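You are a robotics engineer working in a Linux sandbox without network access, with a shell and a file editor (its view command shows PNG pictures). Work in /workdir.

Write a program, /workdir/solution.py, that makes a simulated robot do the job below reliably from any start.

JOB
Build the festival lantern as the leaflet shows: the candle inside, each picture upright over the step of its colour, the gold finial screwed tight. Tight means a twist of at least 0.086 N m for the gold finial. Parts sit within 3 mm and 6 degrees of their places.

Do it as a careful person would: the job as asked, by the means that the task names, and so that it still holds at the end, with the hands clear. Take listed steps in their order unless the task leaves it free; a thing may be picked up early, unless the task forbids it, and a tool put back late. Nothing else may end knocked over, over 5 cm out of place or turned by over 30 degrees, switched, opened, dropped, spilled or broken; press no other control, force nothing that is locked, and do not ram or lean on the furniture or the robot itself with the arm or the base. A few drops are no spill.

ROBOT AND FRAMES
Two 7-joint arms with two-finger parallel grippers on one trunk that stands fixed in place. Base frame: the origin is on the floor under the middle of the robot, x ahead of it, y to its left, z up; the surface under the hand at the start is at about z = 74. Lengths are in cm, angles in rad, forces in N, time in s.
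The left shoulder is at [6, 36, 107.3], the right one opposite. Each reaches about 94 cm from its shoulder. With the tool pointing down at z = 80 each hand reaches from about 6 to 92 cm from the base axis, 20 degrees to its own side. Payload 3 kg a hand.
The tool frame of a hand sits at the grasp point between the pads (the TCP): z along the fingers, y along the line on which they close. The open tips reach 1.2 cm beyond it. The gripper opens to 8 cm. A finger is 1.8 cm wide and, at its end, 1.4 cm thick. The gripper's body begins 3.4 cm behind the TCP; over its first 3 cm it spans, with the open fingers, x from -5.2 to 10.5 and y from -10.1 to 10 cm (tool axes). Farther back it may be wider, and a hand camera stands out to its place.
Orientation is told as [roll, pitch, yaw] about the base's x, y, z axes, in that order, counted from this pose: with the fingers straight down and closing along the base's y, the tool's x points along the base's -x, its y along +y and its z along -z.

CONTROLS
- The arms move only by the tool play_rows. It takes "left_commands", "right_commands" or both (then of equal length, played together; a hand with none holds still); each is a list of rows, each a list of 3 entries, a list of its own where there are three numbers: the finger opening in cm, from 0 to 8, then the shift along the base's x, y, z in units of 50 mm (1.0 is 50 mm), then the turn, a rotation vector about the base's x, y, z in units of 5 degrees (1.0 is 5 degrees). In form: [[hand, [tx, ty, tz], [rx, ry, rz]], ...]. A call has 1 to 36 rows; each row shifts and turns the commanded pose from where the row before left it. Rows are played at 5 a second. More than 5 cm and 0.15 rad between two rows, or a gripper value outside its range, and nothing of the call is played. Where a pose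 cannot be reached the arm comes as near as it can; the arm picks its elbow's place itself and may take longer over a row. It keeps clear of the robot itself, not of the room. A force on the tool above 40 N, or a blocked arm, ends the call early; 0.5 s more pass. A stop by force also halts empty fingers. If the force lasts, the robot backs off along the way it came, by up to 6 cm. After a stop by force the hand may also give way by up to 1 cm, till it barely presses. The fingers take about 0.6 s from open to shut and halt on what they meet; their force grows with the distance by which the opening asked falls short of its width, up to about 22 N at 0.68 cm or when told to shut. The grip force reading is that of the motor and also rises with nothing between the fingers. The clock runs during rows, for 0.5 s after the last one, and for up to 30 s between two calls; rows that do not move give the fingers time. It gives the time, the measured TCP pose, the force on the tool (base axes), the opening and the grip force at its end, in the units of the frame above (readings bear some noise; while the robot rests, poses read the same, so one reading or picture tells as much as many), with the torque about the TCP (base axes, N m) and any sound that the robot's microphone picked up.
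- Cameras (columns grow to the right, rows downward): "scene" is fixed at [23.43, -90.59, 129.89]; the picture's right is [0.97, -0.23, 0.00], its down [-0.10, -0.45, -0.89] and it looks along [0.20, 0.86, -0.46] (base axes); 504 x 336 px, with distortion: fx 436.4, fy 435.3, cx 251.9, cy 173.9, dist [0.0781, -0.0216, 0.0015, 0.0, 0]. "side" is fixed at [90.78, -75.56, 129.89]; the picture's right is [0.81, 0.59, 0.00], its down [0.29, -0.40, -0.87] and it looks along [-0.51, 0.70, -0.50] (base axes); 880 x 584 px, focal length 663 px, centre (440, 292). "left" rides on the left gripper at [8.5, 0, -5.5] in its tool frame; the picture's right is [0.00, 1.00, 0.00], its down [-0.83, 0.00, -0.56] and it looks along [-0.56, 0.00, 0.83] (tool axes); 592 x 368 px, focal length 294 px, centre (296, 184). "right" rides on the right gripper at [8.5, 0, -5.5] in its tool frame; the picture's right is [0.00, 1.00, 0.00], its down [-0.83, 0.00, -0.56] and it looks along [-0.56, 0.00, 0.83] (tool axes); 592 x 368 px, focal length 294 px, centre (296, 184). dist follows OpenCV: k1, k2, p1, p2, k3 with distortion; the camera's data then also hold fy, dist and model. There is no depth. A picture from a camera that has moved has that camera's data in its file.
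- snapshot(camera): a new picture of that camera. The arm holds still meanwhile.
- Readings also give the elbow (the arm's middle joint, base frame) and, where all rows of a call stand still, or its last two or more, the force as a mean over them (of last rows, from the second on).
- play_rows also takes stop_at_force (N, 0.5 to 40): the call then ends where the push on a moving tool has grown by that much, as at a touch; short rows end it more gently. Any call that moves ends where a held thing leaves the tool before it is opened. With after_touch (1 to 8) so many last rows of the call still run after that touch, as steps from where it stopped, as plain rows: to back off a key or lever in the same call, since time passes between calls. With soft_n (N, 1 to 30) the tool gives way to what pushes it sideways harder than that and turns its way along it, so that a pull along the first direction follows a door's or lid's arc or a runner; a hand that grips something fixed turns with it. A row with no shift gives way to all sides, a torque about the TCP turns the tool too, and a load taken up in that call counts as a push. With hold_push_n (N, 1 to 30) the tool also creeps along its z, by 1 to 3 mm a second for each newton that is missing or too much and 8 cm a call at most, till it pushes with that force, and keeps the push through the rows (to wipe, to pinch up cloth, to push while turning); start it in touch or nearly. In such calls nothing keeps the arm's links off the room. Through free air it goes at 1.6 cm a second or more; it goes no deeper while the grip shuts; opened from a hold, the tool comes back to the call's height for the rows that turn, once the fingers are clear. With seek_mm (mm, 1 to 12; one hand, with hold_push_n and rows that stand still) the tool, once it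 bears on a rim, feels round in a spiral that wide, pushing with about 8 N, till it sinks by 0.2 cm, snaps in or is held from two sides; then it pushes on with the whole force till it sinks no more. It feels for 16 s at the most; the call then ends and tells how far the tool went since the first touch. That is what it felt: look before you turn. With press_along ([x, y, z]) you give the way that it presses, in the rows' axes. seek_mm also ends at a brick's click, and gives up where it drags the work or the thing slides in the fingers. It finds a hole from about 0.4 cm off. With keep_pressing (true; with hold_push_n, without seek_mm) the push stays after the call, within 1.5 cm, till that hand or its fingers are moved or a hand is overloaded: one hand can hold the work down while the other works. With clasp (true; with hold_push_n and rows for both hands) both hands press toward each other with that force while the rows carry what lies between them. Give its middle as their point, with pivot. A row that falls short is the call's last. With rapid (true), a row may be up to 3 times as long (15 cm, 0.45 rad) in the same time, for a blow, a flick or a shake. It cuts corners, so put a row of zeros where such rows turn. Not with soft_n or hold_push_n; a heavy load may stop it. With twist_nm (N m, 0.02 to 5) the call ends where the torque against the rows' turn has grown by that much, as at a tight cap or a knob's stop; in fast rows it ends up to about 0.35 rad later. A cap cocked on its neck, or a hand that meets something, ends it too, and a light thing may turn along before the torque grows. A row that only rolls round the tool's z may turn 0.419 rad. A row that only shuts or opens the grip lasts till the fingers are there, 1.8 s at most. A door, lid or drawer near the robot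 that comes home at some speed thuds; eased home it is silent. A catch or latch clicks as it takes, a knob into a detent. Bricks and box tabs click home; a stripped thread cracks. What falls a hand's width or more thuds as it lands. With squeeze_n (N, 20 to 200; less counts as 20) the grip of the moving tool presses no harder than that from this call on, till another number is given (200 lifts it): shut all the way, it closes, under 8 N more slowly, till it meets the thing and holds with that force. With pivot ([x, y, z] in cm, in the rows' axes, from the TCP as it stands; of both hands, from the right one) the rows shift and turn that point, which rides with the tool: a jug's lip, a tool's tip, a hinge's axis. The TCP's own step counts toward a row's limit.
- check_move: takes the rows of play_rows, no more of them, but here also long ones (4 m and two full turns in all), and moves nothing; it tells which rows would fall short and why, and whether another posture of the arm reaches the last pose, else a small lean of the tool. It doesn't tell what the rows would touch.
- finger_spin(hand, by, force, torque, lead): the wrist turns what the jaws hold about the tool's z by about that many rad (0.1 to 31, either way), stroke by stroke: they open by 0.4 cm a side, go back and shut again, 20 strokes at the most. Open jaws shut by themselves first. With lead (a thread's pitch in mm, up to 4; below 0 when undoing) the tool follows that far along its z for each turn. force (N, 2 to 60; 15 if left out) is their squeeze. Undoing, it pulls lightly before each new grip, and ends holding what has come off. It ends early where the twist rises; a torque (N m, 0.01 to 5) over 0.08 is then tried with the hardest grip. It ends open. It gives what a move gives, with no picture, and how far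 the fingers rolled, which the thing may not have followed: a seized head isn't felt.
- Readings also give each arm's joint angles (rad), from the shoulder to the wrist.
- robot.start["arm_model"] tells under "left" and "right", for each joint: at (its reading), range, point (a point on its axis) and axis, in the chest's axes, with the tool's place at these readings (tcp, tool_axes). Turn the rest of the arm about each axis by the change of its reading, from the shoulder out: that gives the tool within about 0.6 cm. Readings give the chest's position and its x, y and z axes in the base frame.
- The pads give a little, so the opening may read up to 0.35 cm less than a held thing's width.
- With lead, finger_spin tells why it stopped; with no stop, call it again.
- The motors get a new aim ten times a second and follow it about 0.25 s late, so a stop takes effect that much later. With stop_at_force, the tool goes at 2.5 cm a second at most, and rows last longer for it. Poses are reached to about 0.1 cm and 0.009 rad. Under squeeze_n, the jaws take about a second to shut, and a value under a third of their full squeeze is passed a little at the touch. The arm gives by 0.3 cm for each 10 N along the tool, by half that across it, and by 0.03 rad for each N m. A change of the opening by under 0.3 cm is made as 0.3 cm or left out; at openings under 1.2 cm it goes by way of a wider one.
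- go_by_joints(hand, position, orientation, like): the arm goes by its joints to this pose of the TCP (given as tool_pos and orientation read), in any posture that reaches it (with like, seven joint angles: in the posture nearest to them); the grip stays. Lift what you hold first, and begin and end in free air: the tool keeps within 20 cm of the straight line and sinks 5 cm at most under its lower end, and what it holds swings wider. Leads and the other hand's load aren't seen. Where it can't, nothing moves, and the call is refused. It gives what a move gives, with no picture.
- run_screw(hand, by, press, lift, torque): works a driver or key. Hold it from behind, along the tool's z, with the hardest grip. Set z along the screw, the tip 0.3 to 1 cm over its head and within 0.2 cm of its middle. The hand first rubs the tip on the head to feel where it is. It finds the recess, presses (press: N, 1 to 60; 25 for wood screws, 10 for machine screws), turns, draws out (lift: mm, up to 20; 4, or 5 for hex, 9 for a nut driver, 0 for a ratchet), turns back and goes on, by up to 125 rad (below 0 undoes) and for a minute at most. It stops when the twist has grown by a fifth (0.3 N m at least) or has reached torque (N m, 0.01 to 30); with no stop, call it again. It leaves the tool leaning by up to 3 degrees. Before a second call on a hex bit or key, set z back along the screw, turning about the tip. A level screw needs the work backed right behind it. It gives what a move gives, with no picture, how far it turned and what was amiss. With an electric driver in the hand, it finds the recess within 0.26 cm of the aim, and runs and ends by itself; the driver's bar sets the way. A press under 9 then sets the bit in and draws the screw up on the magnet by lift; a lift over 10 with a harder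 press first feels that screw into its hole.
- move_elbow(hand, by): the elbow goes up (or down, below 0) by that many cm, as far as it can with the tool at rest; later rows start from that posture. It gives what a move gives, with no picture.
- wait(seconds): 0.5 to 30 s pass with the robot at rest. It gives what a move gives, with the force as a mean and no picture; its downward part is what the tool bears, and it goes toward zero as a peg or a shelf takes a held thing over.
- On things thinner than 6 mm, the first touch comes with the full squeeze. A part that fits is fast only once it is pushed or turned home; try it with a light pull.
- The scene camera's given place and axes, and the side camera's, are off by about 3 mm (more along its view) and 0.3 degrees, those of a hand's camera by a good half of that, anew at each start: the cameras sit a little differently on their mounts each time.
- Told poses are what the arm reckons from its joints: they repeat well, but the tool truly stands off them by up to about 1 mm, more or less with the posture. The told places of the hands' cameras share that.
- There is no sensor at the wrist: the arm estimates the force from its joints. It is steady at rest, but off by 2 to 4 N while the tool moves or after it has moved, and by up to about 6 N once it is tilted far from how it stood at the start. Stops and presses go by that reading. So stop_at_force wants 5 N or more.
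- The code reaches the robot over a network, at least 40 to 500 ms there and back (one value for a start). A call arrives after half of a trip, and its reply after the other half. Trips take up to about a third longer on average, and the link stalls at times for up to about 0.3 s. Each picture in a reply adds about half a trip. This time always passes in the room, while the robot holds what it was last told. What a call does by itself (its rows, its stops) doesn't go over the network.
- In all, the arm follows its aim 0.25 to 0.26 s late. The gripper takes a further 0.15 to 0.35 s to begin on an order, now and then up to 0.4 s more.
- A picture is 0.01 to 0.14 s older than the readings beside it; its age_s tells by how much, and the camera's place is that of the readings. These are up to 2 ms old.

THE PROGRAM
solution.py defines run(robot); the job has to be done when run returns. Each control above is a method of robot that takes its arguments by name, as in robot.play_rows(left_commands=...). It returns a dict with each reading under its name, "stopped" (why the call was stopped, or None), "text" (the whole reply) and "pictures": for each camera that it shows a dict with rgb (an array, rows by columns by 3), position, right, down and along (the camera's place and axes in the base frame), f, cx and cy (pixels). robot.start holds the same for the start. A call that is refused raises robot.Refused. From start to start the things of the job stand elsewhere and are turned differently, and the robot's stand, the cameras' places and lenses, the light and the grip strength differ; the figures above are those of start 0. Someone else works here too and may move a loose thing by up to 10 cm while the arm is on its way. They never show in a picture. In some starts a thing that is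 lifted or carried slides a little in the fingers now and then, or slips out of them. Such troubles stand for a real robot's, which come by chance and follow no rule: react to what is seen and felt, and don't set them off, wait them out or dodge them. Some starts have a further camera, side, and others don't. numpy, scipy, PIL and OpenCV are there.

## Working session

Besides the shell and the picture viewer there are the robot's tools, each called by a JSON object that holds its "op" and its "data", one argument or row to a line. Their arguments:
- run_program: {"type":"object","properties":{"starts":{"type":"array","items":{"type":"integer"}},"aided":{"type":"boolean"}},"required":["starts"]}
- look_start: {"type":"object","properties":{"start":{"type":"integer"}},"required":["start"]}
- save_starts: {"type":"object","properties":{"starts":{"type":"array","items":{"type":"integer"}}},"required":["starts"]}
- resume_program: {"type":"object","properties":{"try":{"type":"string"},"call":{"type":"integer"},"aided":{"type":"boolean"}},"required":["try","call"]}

Start 0 reads:
t: 0.0
left_tool_pos: [51.45, 12.67, 108.71]
left_orientation: [0.0, 0.0, 0.0]
left_wrist_force: [0.0, 0.0, 0.0]
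left_wrist_torque: [0.0, 0.0, 0.0]
left_finger_gap: 7.99
left_grip_force: 0.0
left_joint angles: [0.377, -0.122, 0.094, 2.168, 0.012, 1.094, 0.466]
left_elbow: [9.7, 33.71, 139.7]
right_tool_pos: [54.25, -27.63, 100.32]
right_orientation: [0.0, -0.001, 0.0]
right_wrist_force: [0.0, 0.0, 0.0]
right_wrist_torque: [0.0, 0.0, 0.0]
right_finger_gap: 7.99
right_grip_force: 0.1
right_joint angles: [0.096, -0.086, 0.075, 2.358, 0.009, 0.869, 0.164]
right_elbow: [11.41, -34.91, 139.5]
chest position: [0.01, 0.01, 107.31]
chest axes: [[1.0, 0.0004, 0.0], [-0.0004, 1.0, 0.0], [0.0, 0.0, 1.0]]
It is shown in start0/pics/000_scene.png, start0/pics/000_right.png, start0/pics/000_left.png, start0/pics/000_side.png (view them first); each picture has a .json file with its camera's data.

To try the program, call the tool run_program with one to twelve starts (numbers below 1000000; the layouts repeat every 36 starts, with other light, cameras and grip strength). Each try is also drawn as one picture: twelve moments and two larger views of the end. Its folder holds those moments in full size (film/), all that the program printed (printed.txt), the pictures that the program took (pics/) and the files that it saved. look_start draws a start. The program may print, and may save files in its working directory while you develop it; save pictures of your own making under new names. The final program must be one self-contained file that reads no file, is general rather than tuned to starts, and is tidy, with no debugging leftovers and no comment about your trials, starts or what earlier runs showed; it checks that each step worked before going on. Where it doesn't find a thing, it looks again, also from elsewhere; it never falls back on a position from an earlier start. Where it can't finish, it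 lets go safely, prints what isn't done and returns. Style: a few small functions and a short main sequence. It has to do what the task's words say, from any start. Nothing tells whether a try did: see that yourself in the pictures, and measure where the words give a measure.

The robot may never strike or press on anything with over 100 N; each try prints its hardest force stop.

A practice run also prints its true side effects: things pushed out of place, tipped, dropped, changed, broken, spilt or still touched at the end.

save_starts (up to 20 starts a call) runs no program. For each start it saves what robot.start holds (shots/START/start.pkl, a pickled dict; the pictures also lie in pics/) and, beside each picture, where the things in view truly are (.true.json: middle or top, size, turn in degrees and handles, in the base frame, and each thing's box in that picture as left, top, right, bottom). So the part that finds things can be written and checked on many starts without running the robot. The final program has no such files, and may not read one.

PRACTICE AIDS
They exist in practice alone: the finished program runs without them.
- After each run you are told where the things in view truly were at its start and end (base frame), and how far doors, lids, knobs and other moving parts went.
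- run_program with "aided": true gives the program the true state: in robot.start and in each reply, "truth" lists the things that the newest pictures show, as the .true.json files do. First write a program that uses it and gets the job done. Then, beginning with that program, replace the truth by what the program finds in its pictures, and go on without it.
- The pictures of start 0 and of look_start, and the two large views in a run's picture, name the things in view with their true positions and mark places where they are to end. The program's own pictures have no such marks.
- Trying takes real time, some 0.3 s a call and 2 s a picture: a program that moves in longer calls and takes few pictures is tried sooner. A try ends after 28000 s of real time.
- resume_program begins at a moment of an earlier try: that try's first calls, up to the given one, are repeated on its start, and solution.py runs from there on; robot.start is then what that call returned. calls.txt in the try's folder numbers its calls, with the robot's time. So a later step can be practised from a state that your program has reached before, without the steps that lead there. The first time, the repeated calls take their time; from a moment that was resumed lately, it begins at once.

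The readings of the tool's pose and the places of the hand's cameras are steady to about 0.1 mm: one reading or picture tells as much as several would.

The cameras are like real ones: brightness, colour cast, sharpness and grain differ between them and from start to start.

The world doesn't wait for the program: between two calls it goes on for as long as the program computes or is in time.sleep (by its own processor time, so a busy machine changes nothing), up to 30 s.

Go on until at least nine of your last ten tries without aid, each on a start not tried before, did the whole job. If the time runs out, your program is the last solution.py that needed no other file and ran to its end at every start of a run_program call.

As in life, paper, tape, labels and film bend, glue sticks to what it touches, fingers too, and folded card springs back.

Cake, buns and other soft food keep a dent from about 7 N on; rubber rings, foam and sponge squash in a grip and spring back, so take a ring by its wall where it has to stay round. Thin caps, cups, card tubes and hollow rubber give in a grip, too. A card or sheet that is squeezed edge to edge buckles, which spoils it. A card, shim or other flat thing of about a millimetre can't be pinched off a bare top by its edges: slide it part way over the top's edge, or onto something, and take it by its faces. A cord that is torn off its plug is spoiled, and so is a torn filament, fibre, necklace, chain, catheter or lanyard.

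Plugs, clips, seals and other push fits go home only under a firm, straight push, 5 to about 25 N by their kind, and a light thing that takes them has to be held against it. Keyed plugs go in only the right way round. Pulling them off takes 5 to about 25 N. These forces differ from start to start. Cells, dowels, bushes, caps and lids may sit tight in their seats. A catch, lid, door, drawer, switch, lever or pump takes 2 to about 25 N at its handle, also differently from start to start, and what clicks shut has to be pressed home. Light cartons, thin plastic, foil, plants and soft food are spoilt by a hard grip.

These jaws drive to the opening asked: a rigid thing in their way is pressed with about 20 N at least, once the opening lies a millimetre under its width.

```bash
cd /workdir; ls -laR . | head -50; cat start0/pics/*.json; nproc; free -g; python3 -c "import cv2, scipy, numpy; print(cv2.__version__, scipy.__version__, numpy.__version__)"
```

```text
.:
total 16
drwxr-xr-x  4 agent agent 4096 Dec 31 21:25 .
drwxr-xr-x 22 root  root  4096 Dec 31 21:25 ..
drwxr-xr-x  2 agent agent 4096 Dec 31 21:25 pics
drwxr-xr-x  3 agent agent 4096 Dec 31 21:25 start0

./pics:
total 8
drwxr-xr-x 2 agent agent 4096 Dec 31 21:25 .
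drwxr-xr-x 4 agent agent 4096 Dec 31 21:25 ..

./start0:
total 12
drwxr-xr-x 3 agent agent 4096 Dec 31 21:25 .
drwxr-xr-x 4 agent agent 4096 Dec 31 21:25 ..
drwxr-xr-x 2 agent agent 4096 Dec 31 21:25 pics

./start0/pics:
total 1452
drwxr-xr-x 2 agent agent   4096 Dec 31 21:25 .
drwxr-xr-x 3 agent agent   4096 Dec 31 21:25 ..
-rw-r--r-- 1 agent agent    192 Jan  1  1970 000_left.json
-rw-r--r-- 1 agent agent 292301 Jan  1  1970 000_left.png
-rw-r--r-- 1 agent agent    193 Jan  1  1970 000_right.json
-rw-r--r-- 1 agent agent 301824 Jan  1  1970 000_right.png
-rw-r--r-- 1 agent agent    268 Jan  1  1970 000_scene.json
-rw-r--r-- 1 agent agent 246318 Jan  1  1970 000_scene.png
-rw-r--r-- 1 agent agent    194 Jan  1  1970 000_side.json
-rw-r--r-- 1 agent agent 611634 Jan  1  1970 000_side.png
{"position": [42.91, 12.78, 114.2], "right": [0.0007, 1.0, 0.0006], "down": [0.8274, -0.0009, 0.5616], "along": [0.5616, 0.0001, -0.8274], "f": 293.8, "cx": 296.0, "cy": 184.0, "age_s": 0.031}{"position": [45.76, -27.69, 105.93], "right": [0.001, 1.0, 0.0011], "down": [0.8279, -0.0014, 0.5609], "along": [0.5609, 0.0004, -0.8279], "f": 293.8, "cx": 296.0, "cy": 184.0, "age_s": 0.023}{"position": [23.43, -90.59, 129.89], "right": [0.9741, -0.226, 0.0], "down": [-0.104, -0.4481, -0.8879], "along": [0.2006, 0.8649, -0.46], "f": 436.4, "cx": 251.9, "cy": 173.9, "fy": 435.3, "dist": [0.0781, -0.0216, 0.0015, 0.0, 0], "model": "radial", "age_s": 0.112}{"position": [90.78, -75.56, 129.89], "right": [0.808, 0.5892, 0.0], "down": [0.2929, -0.4016, -0.8677], "along": [-0.5113, 0.7011, -0.497], "f": 662.6, "cx": 440.0, "cy": 292.0, "age_s": 0.067}2
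               total        used        free      shared  buff/cache   available
Mem:               3           0           3           0           0           3
Swap:              0           0           0
4.12.0 1.16.1 2.3.5
```

View /workdir/start0/pics/000_scene.png

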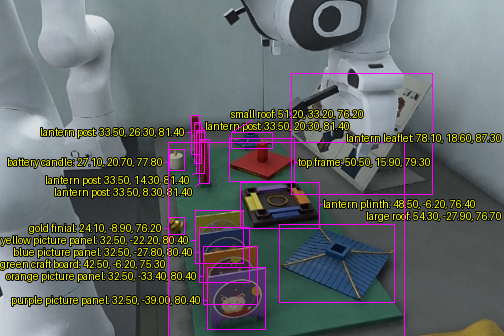

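View /workdir/start0/pics/000_side.png

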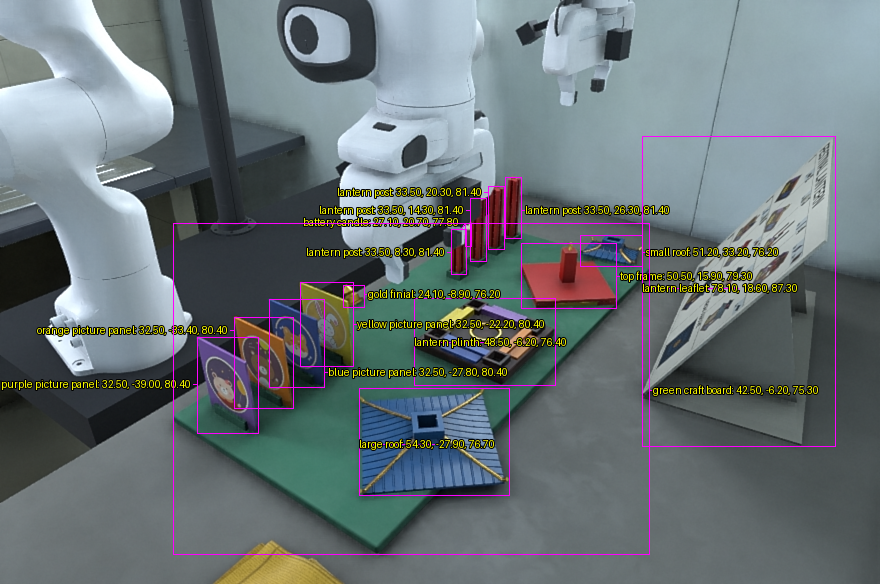

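View /workdir/start0/pics/000_left.png

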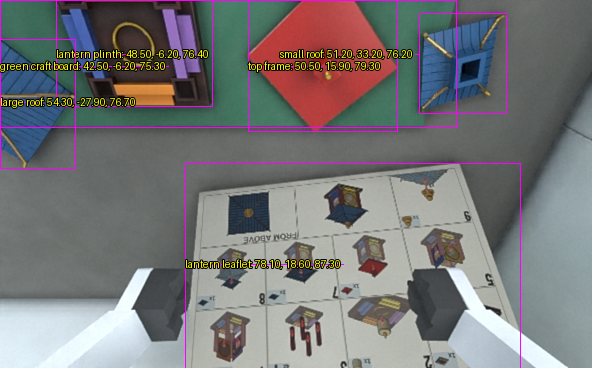

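View /workdir/start0/pics/000_right.png

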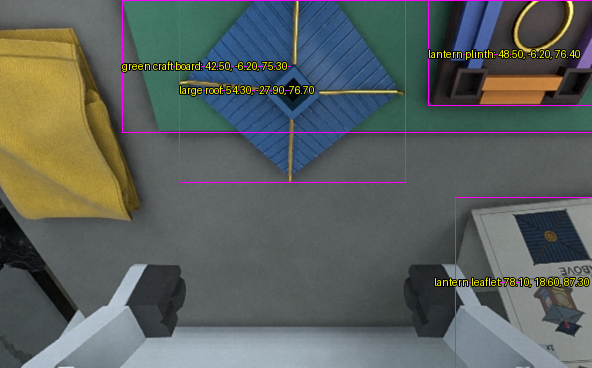

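{"op": "save_starts", "data": {
  "starts": [0,1,2,3,4,5,6,7,8,9,10,11,12,13,14,15,16,17,18,19]
}}

```text
shots/0: start.pkl, pics/000_scene.true.json, pics/000_right.true.json, pics/000_left.true.json, pics/000_side.true.json
shots/1: start.pkl, pics/000_scene.true.json, pics/000_right.true.json, pics/000_left.true.json, pics/000_side.true.json
shots/2: start.pkl, pics/000_scene.true.json, pics/000_right.true.json, pics/000_left.true.json, pics/000_side.true.json
shots/3: start.pkl, pics/000_scene.true.json, pics/000_right.true.json, pics/000_left.true.json, pics/000_side.true.json
shots/4: start.pkl, pics/000_scene.true.json, pics/000_right.true.json, pics/000_left.true.json, pics/000_side.true.json
shots/5: start.pkl, pics/000_scene.true.json, pics/000_right.true.json, pics/000_left.true.json, pics/000_side.true.json
shots/6: start.pkl, pics/000_scene.true.json, pics/000_right.true.json, pics/000_left.true.json, pics/000_side.true.json
shots/7: start.pkl, pics/000_scene.true.json, pics/000_right.true.json, pics/000_left.true.json, pics/000_side.true.json
shots/8: start.pkl, pics/000_scene.true.json, pics/000_right.true.json, pics/000_left.true.json, pics/000_side.true.json
shots/9: start.pkl, pics/000_scene.true.json, pics/000_right.true.json, pics/000_left.true.json, pics/000_side.true.json
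shots/10: start.pkl, pics/000_scene.true.json, pics/000_right.true.json, pics/000_left.true.json, pics/000_side.true.json
shots/11: start.pkl, pics/000_scene.true.json, pics/000_right.true.json, pics/000_left.true.json, pics/000_side.true.json
shots/12: start.pkl, pics/000_scene.true.json, pics/000_right.true.json, pics/000_left.true.json, pics/000_side.true.json
shots/13: start.pkl, pics/000_scene.true.json, pics/000_right.true.json, pics/000_left.true.json, pics/000_side.true.json
shots/14: start.pkl, pics/000_scene.true.json, pics/000_right.true.json, pics/000_left.true.json, pics/000_side.true.json
shots/15: start.pkl, pics/000_scene.true.json, pics/000_right.true.json, pics/000_left.true.json, pics/000_side.true.json
shots/16: start.pkl, pics/000_scene.true.json, pics/000_right.true.json, pics/000_left.true.json, pics/000_side.true.json
shots/17: start.pkl, pics/000_scene.true.json, pics/000_right.true.json, pics/000_left.true.json, pics/000_side.true.json
shots/18: start.pkl, pics/000_scene.true.json, pics/000_right.true.json, pics/000_left.true.json, pics/000_side.true.json
shots/19: start.pkl, pics/000_scene.true.json, pics/000_right.true.json, pics/000_left.true.json, pics/000_side.true.json
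```

{"op": "save_starts", "data": {
  "starts": [20,21,22,23,24,25,26,27,28,29,30,31,32,33,34,35]
}}

```text
shots/20: start.pkl, pics/000_scene.true.json, pics/000_right.true.json, pics/000_left.true.json, pics/000_side.true.json
shots/21: start.pkl, pics/000_scene.true.json, pics/000_right.true.json, pics/000_left.true.json, pics/000_side.true.json
shots/22: start.pkl, pics/000_scene.true.json, pics/000_right.true.json, pics/000_left.true.json, pics/000_side.true.json
shots/23: start.pkl, pics/000_scene.true.json, pics/000_right.true.json, pics/000_left.true.json, pics/000_side.true.json
shots/24: start.pkl, pics/000_scene.true.json, pics/000_right.true.json, pics/000_left.true.json, pics/000_side.true.json
shots/25: start.pkl, pics/000_scene.true.json, pics/000_right.true.json, pics/000_left.true.json, pics/000_side.true.json
shots/26: start.pkl, pics/000_scene.true.json, pics/000_right.true.json, pics/000_left.true.json, pics/000_side.true.json
shots/27: start.pkl, pics/000_scene.true.json, pics/000_right.true.json, pics/000_left.true.json, pics/000_side.true.json
shots/28: start.pkl, pics/000_scene.true.json, pics/000_right.true.json, pics/000_left.true.json, pics/000_side.true.json
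shots/29: start.pkl, pics/000_scene.true.json, pics/000_right.true.json, pics/000_left.true.json, pics/000_side.true.json
shots/30: start.pkl, pics/000_scene.true.json, pics/000_right.true.json, pics/000_left.true.json, pics/000_side.true.json
shots/31: start.pkl, pics/000_scene.true.json, pics/000_right.true.json, pics/000_left.true.json, pics/000_side.true.json
shots/32: start.pkl, pics/000_scene.true.json, pics/000_right.true.json, pics/000_left.true.json, pics/000_side.true.json
shots/33: start.pkl, pics/000_scene.true.json, pics/000_right.true.json, pics/000_left.true.json, pics/000_side.true.json
shots/34: start.pkl, pics/000_scene.true.json, pics/000_right.true.json, pics/000_left.true.json, pics/000_side.true.json
shots/35: start.pkl, pics/000_scene.true.json, pics/000_right.true.json, pics/000_left.true.json, pics/000_side.true.json
```

```bash
cd /workdir; ls shots/0 shots/0/pics; cat shots/0/pics/000_scene.true.json; echo; python3 -c "
import pickle
s=pickle.load(open('shots/0/start.pkl','rb'))
for k,v in s.items():
    if k=='pictures':
        for c,p in v.items(): print(c,{a:(b if a!='rgb' else b.shape) for a,b in p.items()})
    else: print(k,repr(v))
"
```

```text
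shots/0:
pics
start.pkl

shots/0/pics:
000_left.json
000_left.png
000_left.true.json
000_right.json
000_right.png
000_right.true.json
000_scene.json
000_scene.png
000_scene.true.json
000_side.json
000_side.png
000_side.true.json
{"time_s": 0.0, "things": [{"name": "lantern plinth", "centre": [48.5, -6.2, 76.4], "size": [15.0, 15.0, 2.4], "yaw": -90.0, "tilt": 0, "foot_top_z": [75.2, 77.6], "box": [240, 182, 319, 228]}, {"name": "battery candle", "centre": [27.1, 20.7, 77.8], "size": [3.8, 3.8, 5.3], "yaw": -80.0, "tilt": 0, "foot_top_z": [75.2, 80.5], "box": [169, 149, 184, 170]}, {"name": "lantern post", "centre": [33.5, 26.3, 81.4], "size": [1.8, 1.8, 12.4], "yaw": -90.0, "tilt": 0, "foot_top_z": [75.2, 87.6], "box": [191, 115, 199, 154]}, {"name": "lantern post", "centre": [33.5, 20.3, 81.4], "size": [1.8, 1.8, 12.4], "yaw": -90.0, "tilt": 0, "foot_top_z": [75.2, 87.6], "box": [194, 122, 201, 163]}, {"name": "lantern post", "centre": [33.5, 14.3, 81.4], "size": [1.8, 1.8, 12.4], "yaw": -90.0, "tilt": 0, "foot_top_z": [75.2, 87.6], "box": [196, 130, 204, 173]}, {"name": "lantern post", "centre": [33.5, 8.3, 81.4], "size": [1.8, 1.8, 12.4], "yaw": -90.0, "tilt": 0, "foot_top_z": [75.2, 87.6], "box": [199, 139, 209, 183]}, {"name": "yellow picture panel", "centre": [32.5, -22.2, 80.4], "size": [8.8, 0.3, 10.5], "yaw": 0.0, "tilt": 0, "foot_top_z": [75.2, 85.7], "box": [195, 210, 243, 263]}, {"name": "blue picture panel", "centre": [32.5, -27.8, 80.4], "size": [8.8, 0.3, 10.5], "yaw": 0.0, "tilt": 0, "foot_top_z": [75.2, 85.7], "box": [199, 227, 249, 282]}, {"name": "orange picture panel", "centre": [32.5, -33.4, 80.4], "size": [8.8, 0.3, 10.5], "yaw": 0.0, "tilt": 0, "foot_top_z": [75.2, 85.7], "box": [203, 246, 257, 304]}, {"name": "purple picture panel", "centre": [32.5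, -39.0, 80.4], "size": [8.8, 0.3, 10.5], "yaw": 0.0, "tilt": 0, "foot_top_z": [75.2, 85.7], "box": [207, 267, 265, 329]}, {"name": "top frame", "centre": [50.5, 15.9, 79.3], "size": [13.0, 13.0, 8.2], "yaw": 41.0, "tilt": 0, "foot_top_z": [75.2, 83.3], "box": [229, 138, 294, 181]}, {"name": "large roof", "centre": [54.3, -27.9, 76.7], "size": [15.6, 15.6, 3.0], "yaw": 132.0, "tilt": 0, "foot_top_z": [75.2, 78.2], "box": [279, 224, 394, 302]}, {"name": "small roof", "centre": [51.2, 33.2, 76.2], "size": [9.2, 9.2, 2.8], "yaw": -78.0, "tilt": 9, "foot_top_z": [74.0, 78.5], "box": [231, 132, 272, 148]}, {"name": "gold finial", "centre": [24.1, -8.9, 76.2], "size": [3.2, 3.4, 3.2], "yaw": 64.0, "tilt": 31, "foot_top_z": [73.7, 78.8], "box": [168, 217, 184, 234]}, {"name": "green craft board", "centre": [42.5, -6.2, 75.3], "size": [74.0, 34.0, 2.6], "yaw": -90.0, "tilt": 0, "foot_top_z": [74.0, 76.6], "box": [168, 142, 404, 350]}, {"name": "lantern leaflet", "centre": [78.1, 18.6, 87.3], "size": [42.0, 19.3, 26.5], "yaw": -82.0, "tilt": 0, "foot_top_z": [74.0, 100.5], "box": [291, 73, 432, 194]}]}
stopped None
text 't: 0.0\nleft_tool_pos: [51.45, 12.67, 108.71]\nleft_orientation: [0.0, 0.0, 0.0]\nleft_wrist_force: [0.0, 0.0, 0.0]\nleft_wrist_torque: [0.0, 0.0, 0.0]\nleft_finger_gap: 7.99\nleft_grip_force: 0.0\nleft_joint angles: [0.377, -0.122, 0.094, 2.168, 0.012, 1.094, 0.466]\nleft_elbow: [9.7, 33.71, 139.7]\nright_tool_pos: [54.25, -27.63, 100.32]\nright_orientation: [0.0, -0.001, 0.0]\nright_wrist_force: [0.0, 0.0, 0.0]\nright_wrist_torque: [0.0, 0.0, 0.0]\nright_finger_gap: 7.99\nright_grip_force: 0.1\nright_joint angles: [0.096, -0.086, 0.075, 2.358, 0.009, 0.869, 0.164]\nright_elbow: [11.41, -34.91, 139.5]\nchest position: [0.01, 0.01, 107.31]\nchest axes: [[1.0, 0.0004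, 0.0], [-0.0004, 1.0, 0.0], [0.0, 0.0, 1.0]]'
t 0.0
left_tool_pos [51.45, 12.67, 108.71]
left_orientation [0.0, 0.0, 0.0]
left_wrist_force [0.0, 0.0, 0.0]
left_wrist_torque [0.0, 0.0, 0.0]
left_finger_gap 7.99
left_grip_force 0.0
left_joint angles [0.377, -0.122, 0.094, 2.168, 0.012, 1.094, 0.466]
left_elbow [9.7, 33.71, 139.7]
right_tool_pos [54.25, -27.63, 100.32]
right_orientation [0.0, -0.001, 0.0]
right_wrist_force [0.0, 0.0, 0.0]
right_wrist_torque [0.0, 0.0, 0.0]
right_finger_gap 7.99
right_grip_force 0.1
right_joint angles [0.096, -0.086, 0.075, 2.358, 0.009, 0.869, 0.164]
right_elbow [11.41, -34.91, 139.5]
chest position [0.01, 0.01, 107.31]
chest axes [[1.0, 0.0004, 0.0], [-0.0004, 1.0, 0.0], [0.0, 0.0, 1.0]]
scene {'position': array([ 23.43, -90.59, 129.89]), 'right': array([ 0.9741, -0.226 ,  0.    ]), 'down': array([-0.104 , -0.4481, -0.8879]), 'along': array([ 0.2006,  0.8649, -0.46  ]), 'f': 436.4, 'cx': 251.9, 'cy': 173.9, 'fy': 435.3, 'dist': array([ 0.0781, -0.0216,  0.0015,  0.    ,  0.    ]), 'model': 'radial', 'age_s': 0.112, 'rgb': (336, 504, 3)}
right {'position': array([ 45.76, -27.69, 105.93]), 'right': array([0.001 , 1.    , 0.0011]), 'down': array([ 0.8279, -0.0014,  0.5609]), 'along': array([ 5.609e-01,  4.000e-04, -8.279e-01]), 'f': 293.8, 'cx': 296.0, 'cy': 184.0, 'age_s': 0.023, 'rgb': (368, 592, 3)}
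left {'position': array([ 42.91,  12.78, 114.2 ]), 'right': array([7.e-04, 1.e+00, 6.e-04]), 'down': array([ 0.8274, -0.0009,  0.5616]), 'along': array([ 5.616e-01,  1.000e-04, -8.274e-01]), 'f': 293.8, 'cx': 296.0, 'cy': 184.0, 'age_s': 0.031, 'rgb': (368, 592, 3)}
side {'position': array([ 90.78, -75.56, 129.89]), 'right': array([0.808 , 0.5892, 0.    ]), 'down': array([ 0.2929, -0.4016, -0.8677]), 'along': array([-0.5113,  0.7011, -0.497 ]), 'f': 662.6, 'cx': 440.0, 'cy': 292.0, 'age_s': 0.067, 'rgb': (584, 880, 3)}
arm_model {'left': {'at': [0.37717, -0.12147, 0.09425, 2.16735, 0.01274, 1.09467, 0.4653], 'range': [[-2.86234, 2.86234], [-1.72788, 1.72788], [-2.86234, 2.86234], [0.10472, 3.03687], [-2.86234, 2.86234], [-0.57596, 3.12414], [-3.64774, 2.07694]], 'point': [[6.0, 36.0, 0.0], [6.0, 36.0, 0.0], [2.44, 37.41, 31.37], [9.74, 33.69, 32.36], [43.58, 16.6, 22.12], [43.58, 16.6, 22.12], [51.45, 12.65, 11.42]], 'axis': [[0.0, 0.0, -1.0], [0.3683, 0.9297, 0.0], [0.1126, -0.0446, -0.9926], [0.4534, 0.8912, 0.0114], [-0.7947, 0.3985, 0.4578], [0.4483, 0.8939, 0.0001], [-0.0005, 0.0002, 1.0]], 'slides': [False, False, False, False, False, False, False], 'tcp': [51.46, 12.65, 1.42], 'tool_axes': [[-1.0, -0.0004, -0.0005], [-0.0004, 1.0, -0.0002], [0.0005, -0.0002, -1.0]]}, 'right': {'at': [0.09547, -0.08587, 0.07522, 2.35777, 0.00855, 0.8697, 0.16476], 'range': [[-2.86234, 2.86234], [-1.72788, 1.72788], [-2.86234, 2.86234], [0.10472, 3.03687], [-2.86234, 2.86234], [-0.57596, 3.12414], [-3.64774, 2.07694]], 'point': [[6.0, -36.0, 0.0], [6.0, -36.0, 0.0], [3.3, -36.26, 31.48], [11.4, -34.86, 32.19], [45.58, -29.1, 13.71], [45.58, -29.1, 13.71], [54.26, -27.65, 3.01]], 'axis': [[0.0, 0.0, 1.0], [-0.0954, 0.9954, 0.0], [-0.0853, -0.0082, 0.9963], [-0.1697, 0.9855, -0.0064],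 [0.7536, 0.1255, -0.6453], [-0.1642, 0.9864, 0.0002], [-0.0003, 0.0001, -1.0]], 'slides': [False, False, False, False, False, False, False], 'tcp': [54.25, -27.65, -6.99], 'tool_axes': [[-1.0, -0.0002, 0.0003], [-0.0002, 1.0, 0.0001], [-0.0003, 0.0001, -1.0]]}}
```

```bash
cd /workdir; mkdir -p dev; cat > dev/summ.py <<'E'
import pickle, json, glob, numpy as np
for i in range(36):
    s=pickle.load(open(f'shots/{i}/start.pkl','rb'))
    th={}
    for c in s['pictures']:
        for t in json.load(open(f'shots/{i}/pics/000_{c}.true.json'))['things']:
            th[(t['name'],tuple(t['centre']))]=t
    print('==',i,list(s['pictures']), s['left_tool_pos'], s['right_tool_pos'], s['chest position'], s['chest axes'][0])
    for t in th.values():
        print('   ',t['name'],t['centre'],t['size'],t['yaw'],t['tilt'],t['foot_top_z'], {k:v for k,v in t.items() if k not in('name','centre','size','yaw','tilt','foot_top_z','box')} or '')
E
python3 dev/summ.py | head -130
```

```text
== 0 ['scene', 'right', 'left', 'side'] [51.45, 12.67, 108.71] [54.25, -27.63, 100.32] [0.01, 0.01, 107.31] [1.0, 0.0004, 0.0]
    lantern plinth [48.5, -6.2, 76.4] [15.0, 15.0, 2.4] -90.0 0 [75.2, 77.6] 
    battery candle [27.1, 20.7, 77.8] [3.8, 3.8, 5.3] -80.0 0 [75.2, 80.5] 
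    lantern post [33.5, 26.3, 81.4] [1.8, 1.8, 12.4] -90.0 0 [75.2, 87.6] 
    lantern post [33.5, 20.3, 81.4] [1.8, 1.8, 12.4] -90.0 0 [75.2, 87.6] 
    lantern post [33.5, 14.3, 81.4] [1.8, 1.8, 12.4] -90.0 0 [75.2, 87.6] 
    lantern post [33.5, 8.3, 81.4] [1.8, 1.8, 12.4] -90.0 0 [75.2, 87.6] 
    yellow picture panel [32.5, -22.2, 80.4] [8.8, 0.3, 10.5] 0.0 0 [75.2, 85.7] 
    blue picture panel [32.5, -27.8, 80.4] [8.8, 0.3, 10.5] 0.0 0 [75.2, 85.7] 
    orange picture panel [32.5, -33.4, 80.4] [8.8, 0.3, 10.5] 0.0 0 [75.2, 85.7] 
    purple picture panel [32.5, -39.0, 80.4] [8.8, 0.3, 10.5] 0.0 0 [75.2, 85.7] 
    top frame [50.5, 15.9, 79.3] [13.0, 13.0, 8.2] 41.0 0 [75.2, 83.3] 
    large roof [54.3, -27.9, 76.7] [15.6, 15.6, 3.0] 132.0 0 [75.2, 78.2] 
    small roof [51.2, 33.2, 76.2] [9.2, 9.2, 2.8] -78.0 9 [74.0, 78.5] 
    gold finial [24.1, -8.9, 76.2] [3.2, 3.4, 3.2] 64.0 31 [73.7, 78.8] 
    green craft board [42.5, -6.2, 75.3] [74.0, 34.0, 2.6] -90.0 0 [74.0, 76.6] 
    lantern leaflet [78.1, 18.6, 87.3] [42.0, 19.3, 26.5] -82.0 0 [74.0, 100.5] 
== 1 ['scene', 'right', 'left', 'side'] [54.01, 26.79, 105.11] [59.68, -27.97, 104.85] [-0.01, -0.02, 107.3] [1.0, 0.0004, 0.0]
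    lantern plinth [40.0, -6.2, 76.4] [15.0, 15.0, 2.4] -174.0 0 [75.2, 77.6] 
    battery candle [23.2, -23.9, 77.1] [3.8, 3.8, 5.3] -63.0 22 [73.7, 80.5] 
    lantern post [32.9, 30.0, 81.4] [1.8, 1.8, 12.4] -89.0 0 [75.2, 87.6] 
    lantern post [33.0, 24.0, 81.4] [1.8, 1.8, 12.4] -89.0 0 [75.2, 87.6] 
    lantern post [33.1, 18.0, 81.4] [1.8, 1.8, 12.4] -89.0 0 [75.2, 87.6] 
    lantern post [33.2, 12.0, 81.4] [1.8, 1.8, 12.4] -89.0 0 [75.2, 87.6] 
    yellow picture panel [32.5, -18.5, 80.4] [8.8, 0.3, 10.5] 1.0 0 [75.2, 85.7] 
    blue picture panel [32.6, -24.1, 80.4] [8.8, 0.3, 10.5] 1.0 0 [75.2, 85.7] 
    orange picture panel [32.7, -29.7, 80.4] [8.8, 0.3, 10.5] 1.0 0 [75.2, 85.7] 
    purple picture panel [32.7, -35.3, 80.4] [8.8, 0.3, 10.5] 1.0 0 [75.2, 85.7] 
    top frame [47.6, 15.0, 79.3] [13.0, 13.0, 8.2] -174.0 0 [75.2, 83.3] 
    large roof [51.3, -30.0, 76.7] [15.6, 15.6, 3.0] 4.0 0 [75.2, 78.2] 
    small roof [54.3, 35.7, 76.4] [9.2, 9.2, 2.8] 176.0 12 [74.0, 78.9] 
    gold finial [25.4, 6.4, 76.8] [3.2, 3.4, 3.2] 140.0 0 [75.2, 78.4] 
    lantern leaflet [81.7, 16.1, 87.3] [42.0, 19.3, 26.5] -75.0 0 [74.0, 100.5] Traceback (most recent call last):
  File "/workdir/dev/summ.py", line 10, in <module>
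    print('   ',t['name'],t['centre'],t['size'],t['yaw'],t['tilt'],t['foot_top_z'], {k:v for k,v in t.items() if k not in('name','centre','size','yaw','tilt','foot_top_z','box')} or '')
                                      ~^^^^^^^^
KeyError: 'size'
```

```bash
cd /workdir; cat > dev/mont.py <<'E'
import pickle, numpy as np, cv2
for cam in ['scene','side']:
  for b in range(3):
    ims=[]
    for i in range(b*12,b*12+12):
        s=pickle.load(open(f'shots/{i}/start.pkl','rb'))
        im=s['pictures'][cam]['rgb'][:,:,::-1] if cam in s['pictures'] else np.zeros((336,504,3),np.uint8)
        im=cv2.resize(im,(504,336),interpolation=cv2.INTER_AREA).copy()
        cv2.putText(im,str(i),(5,25),0,0.8,(0,255,255),2)
        ims.append(im)
    cv2.imwrite(f'dev/m_{cam}{b}.png',np.vstack([np.hstack(ims[r*3:r*3+3]) for r in range(4)]))
E
python3 dev/mont.py
```

```text
(no output)
```

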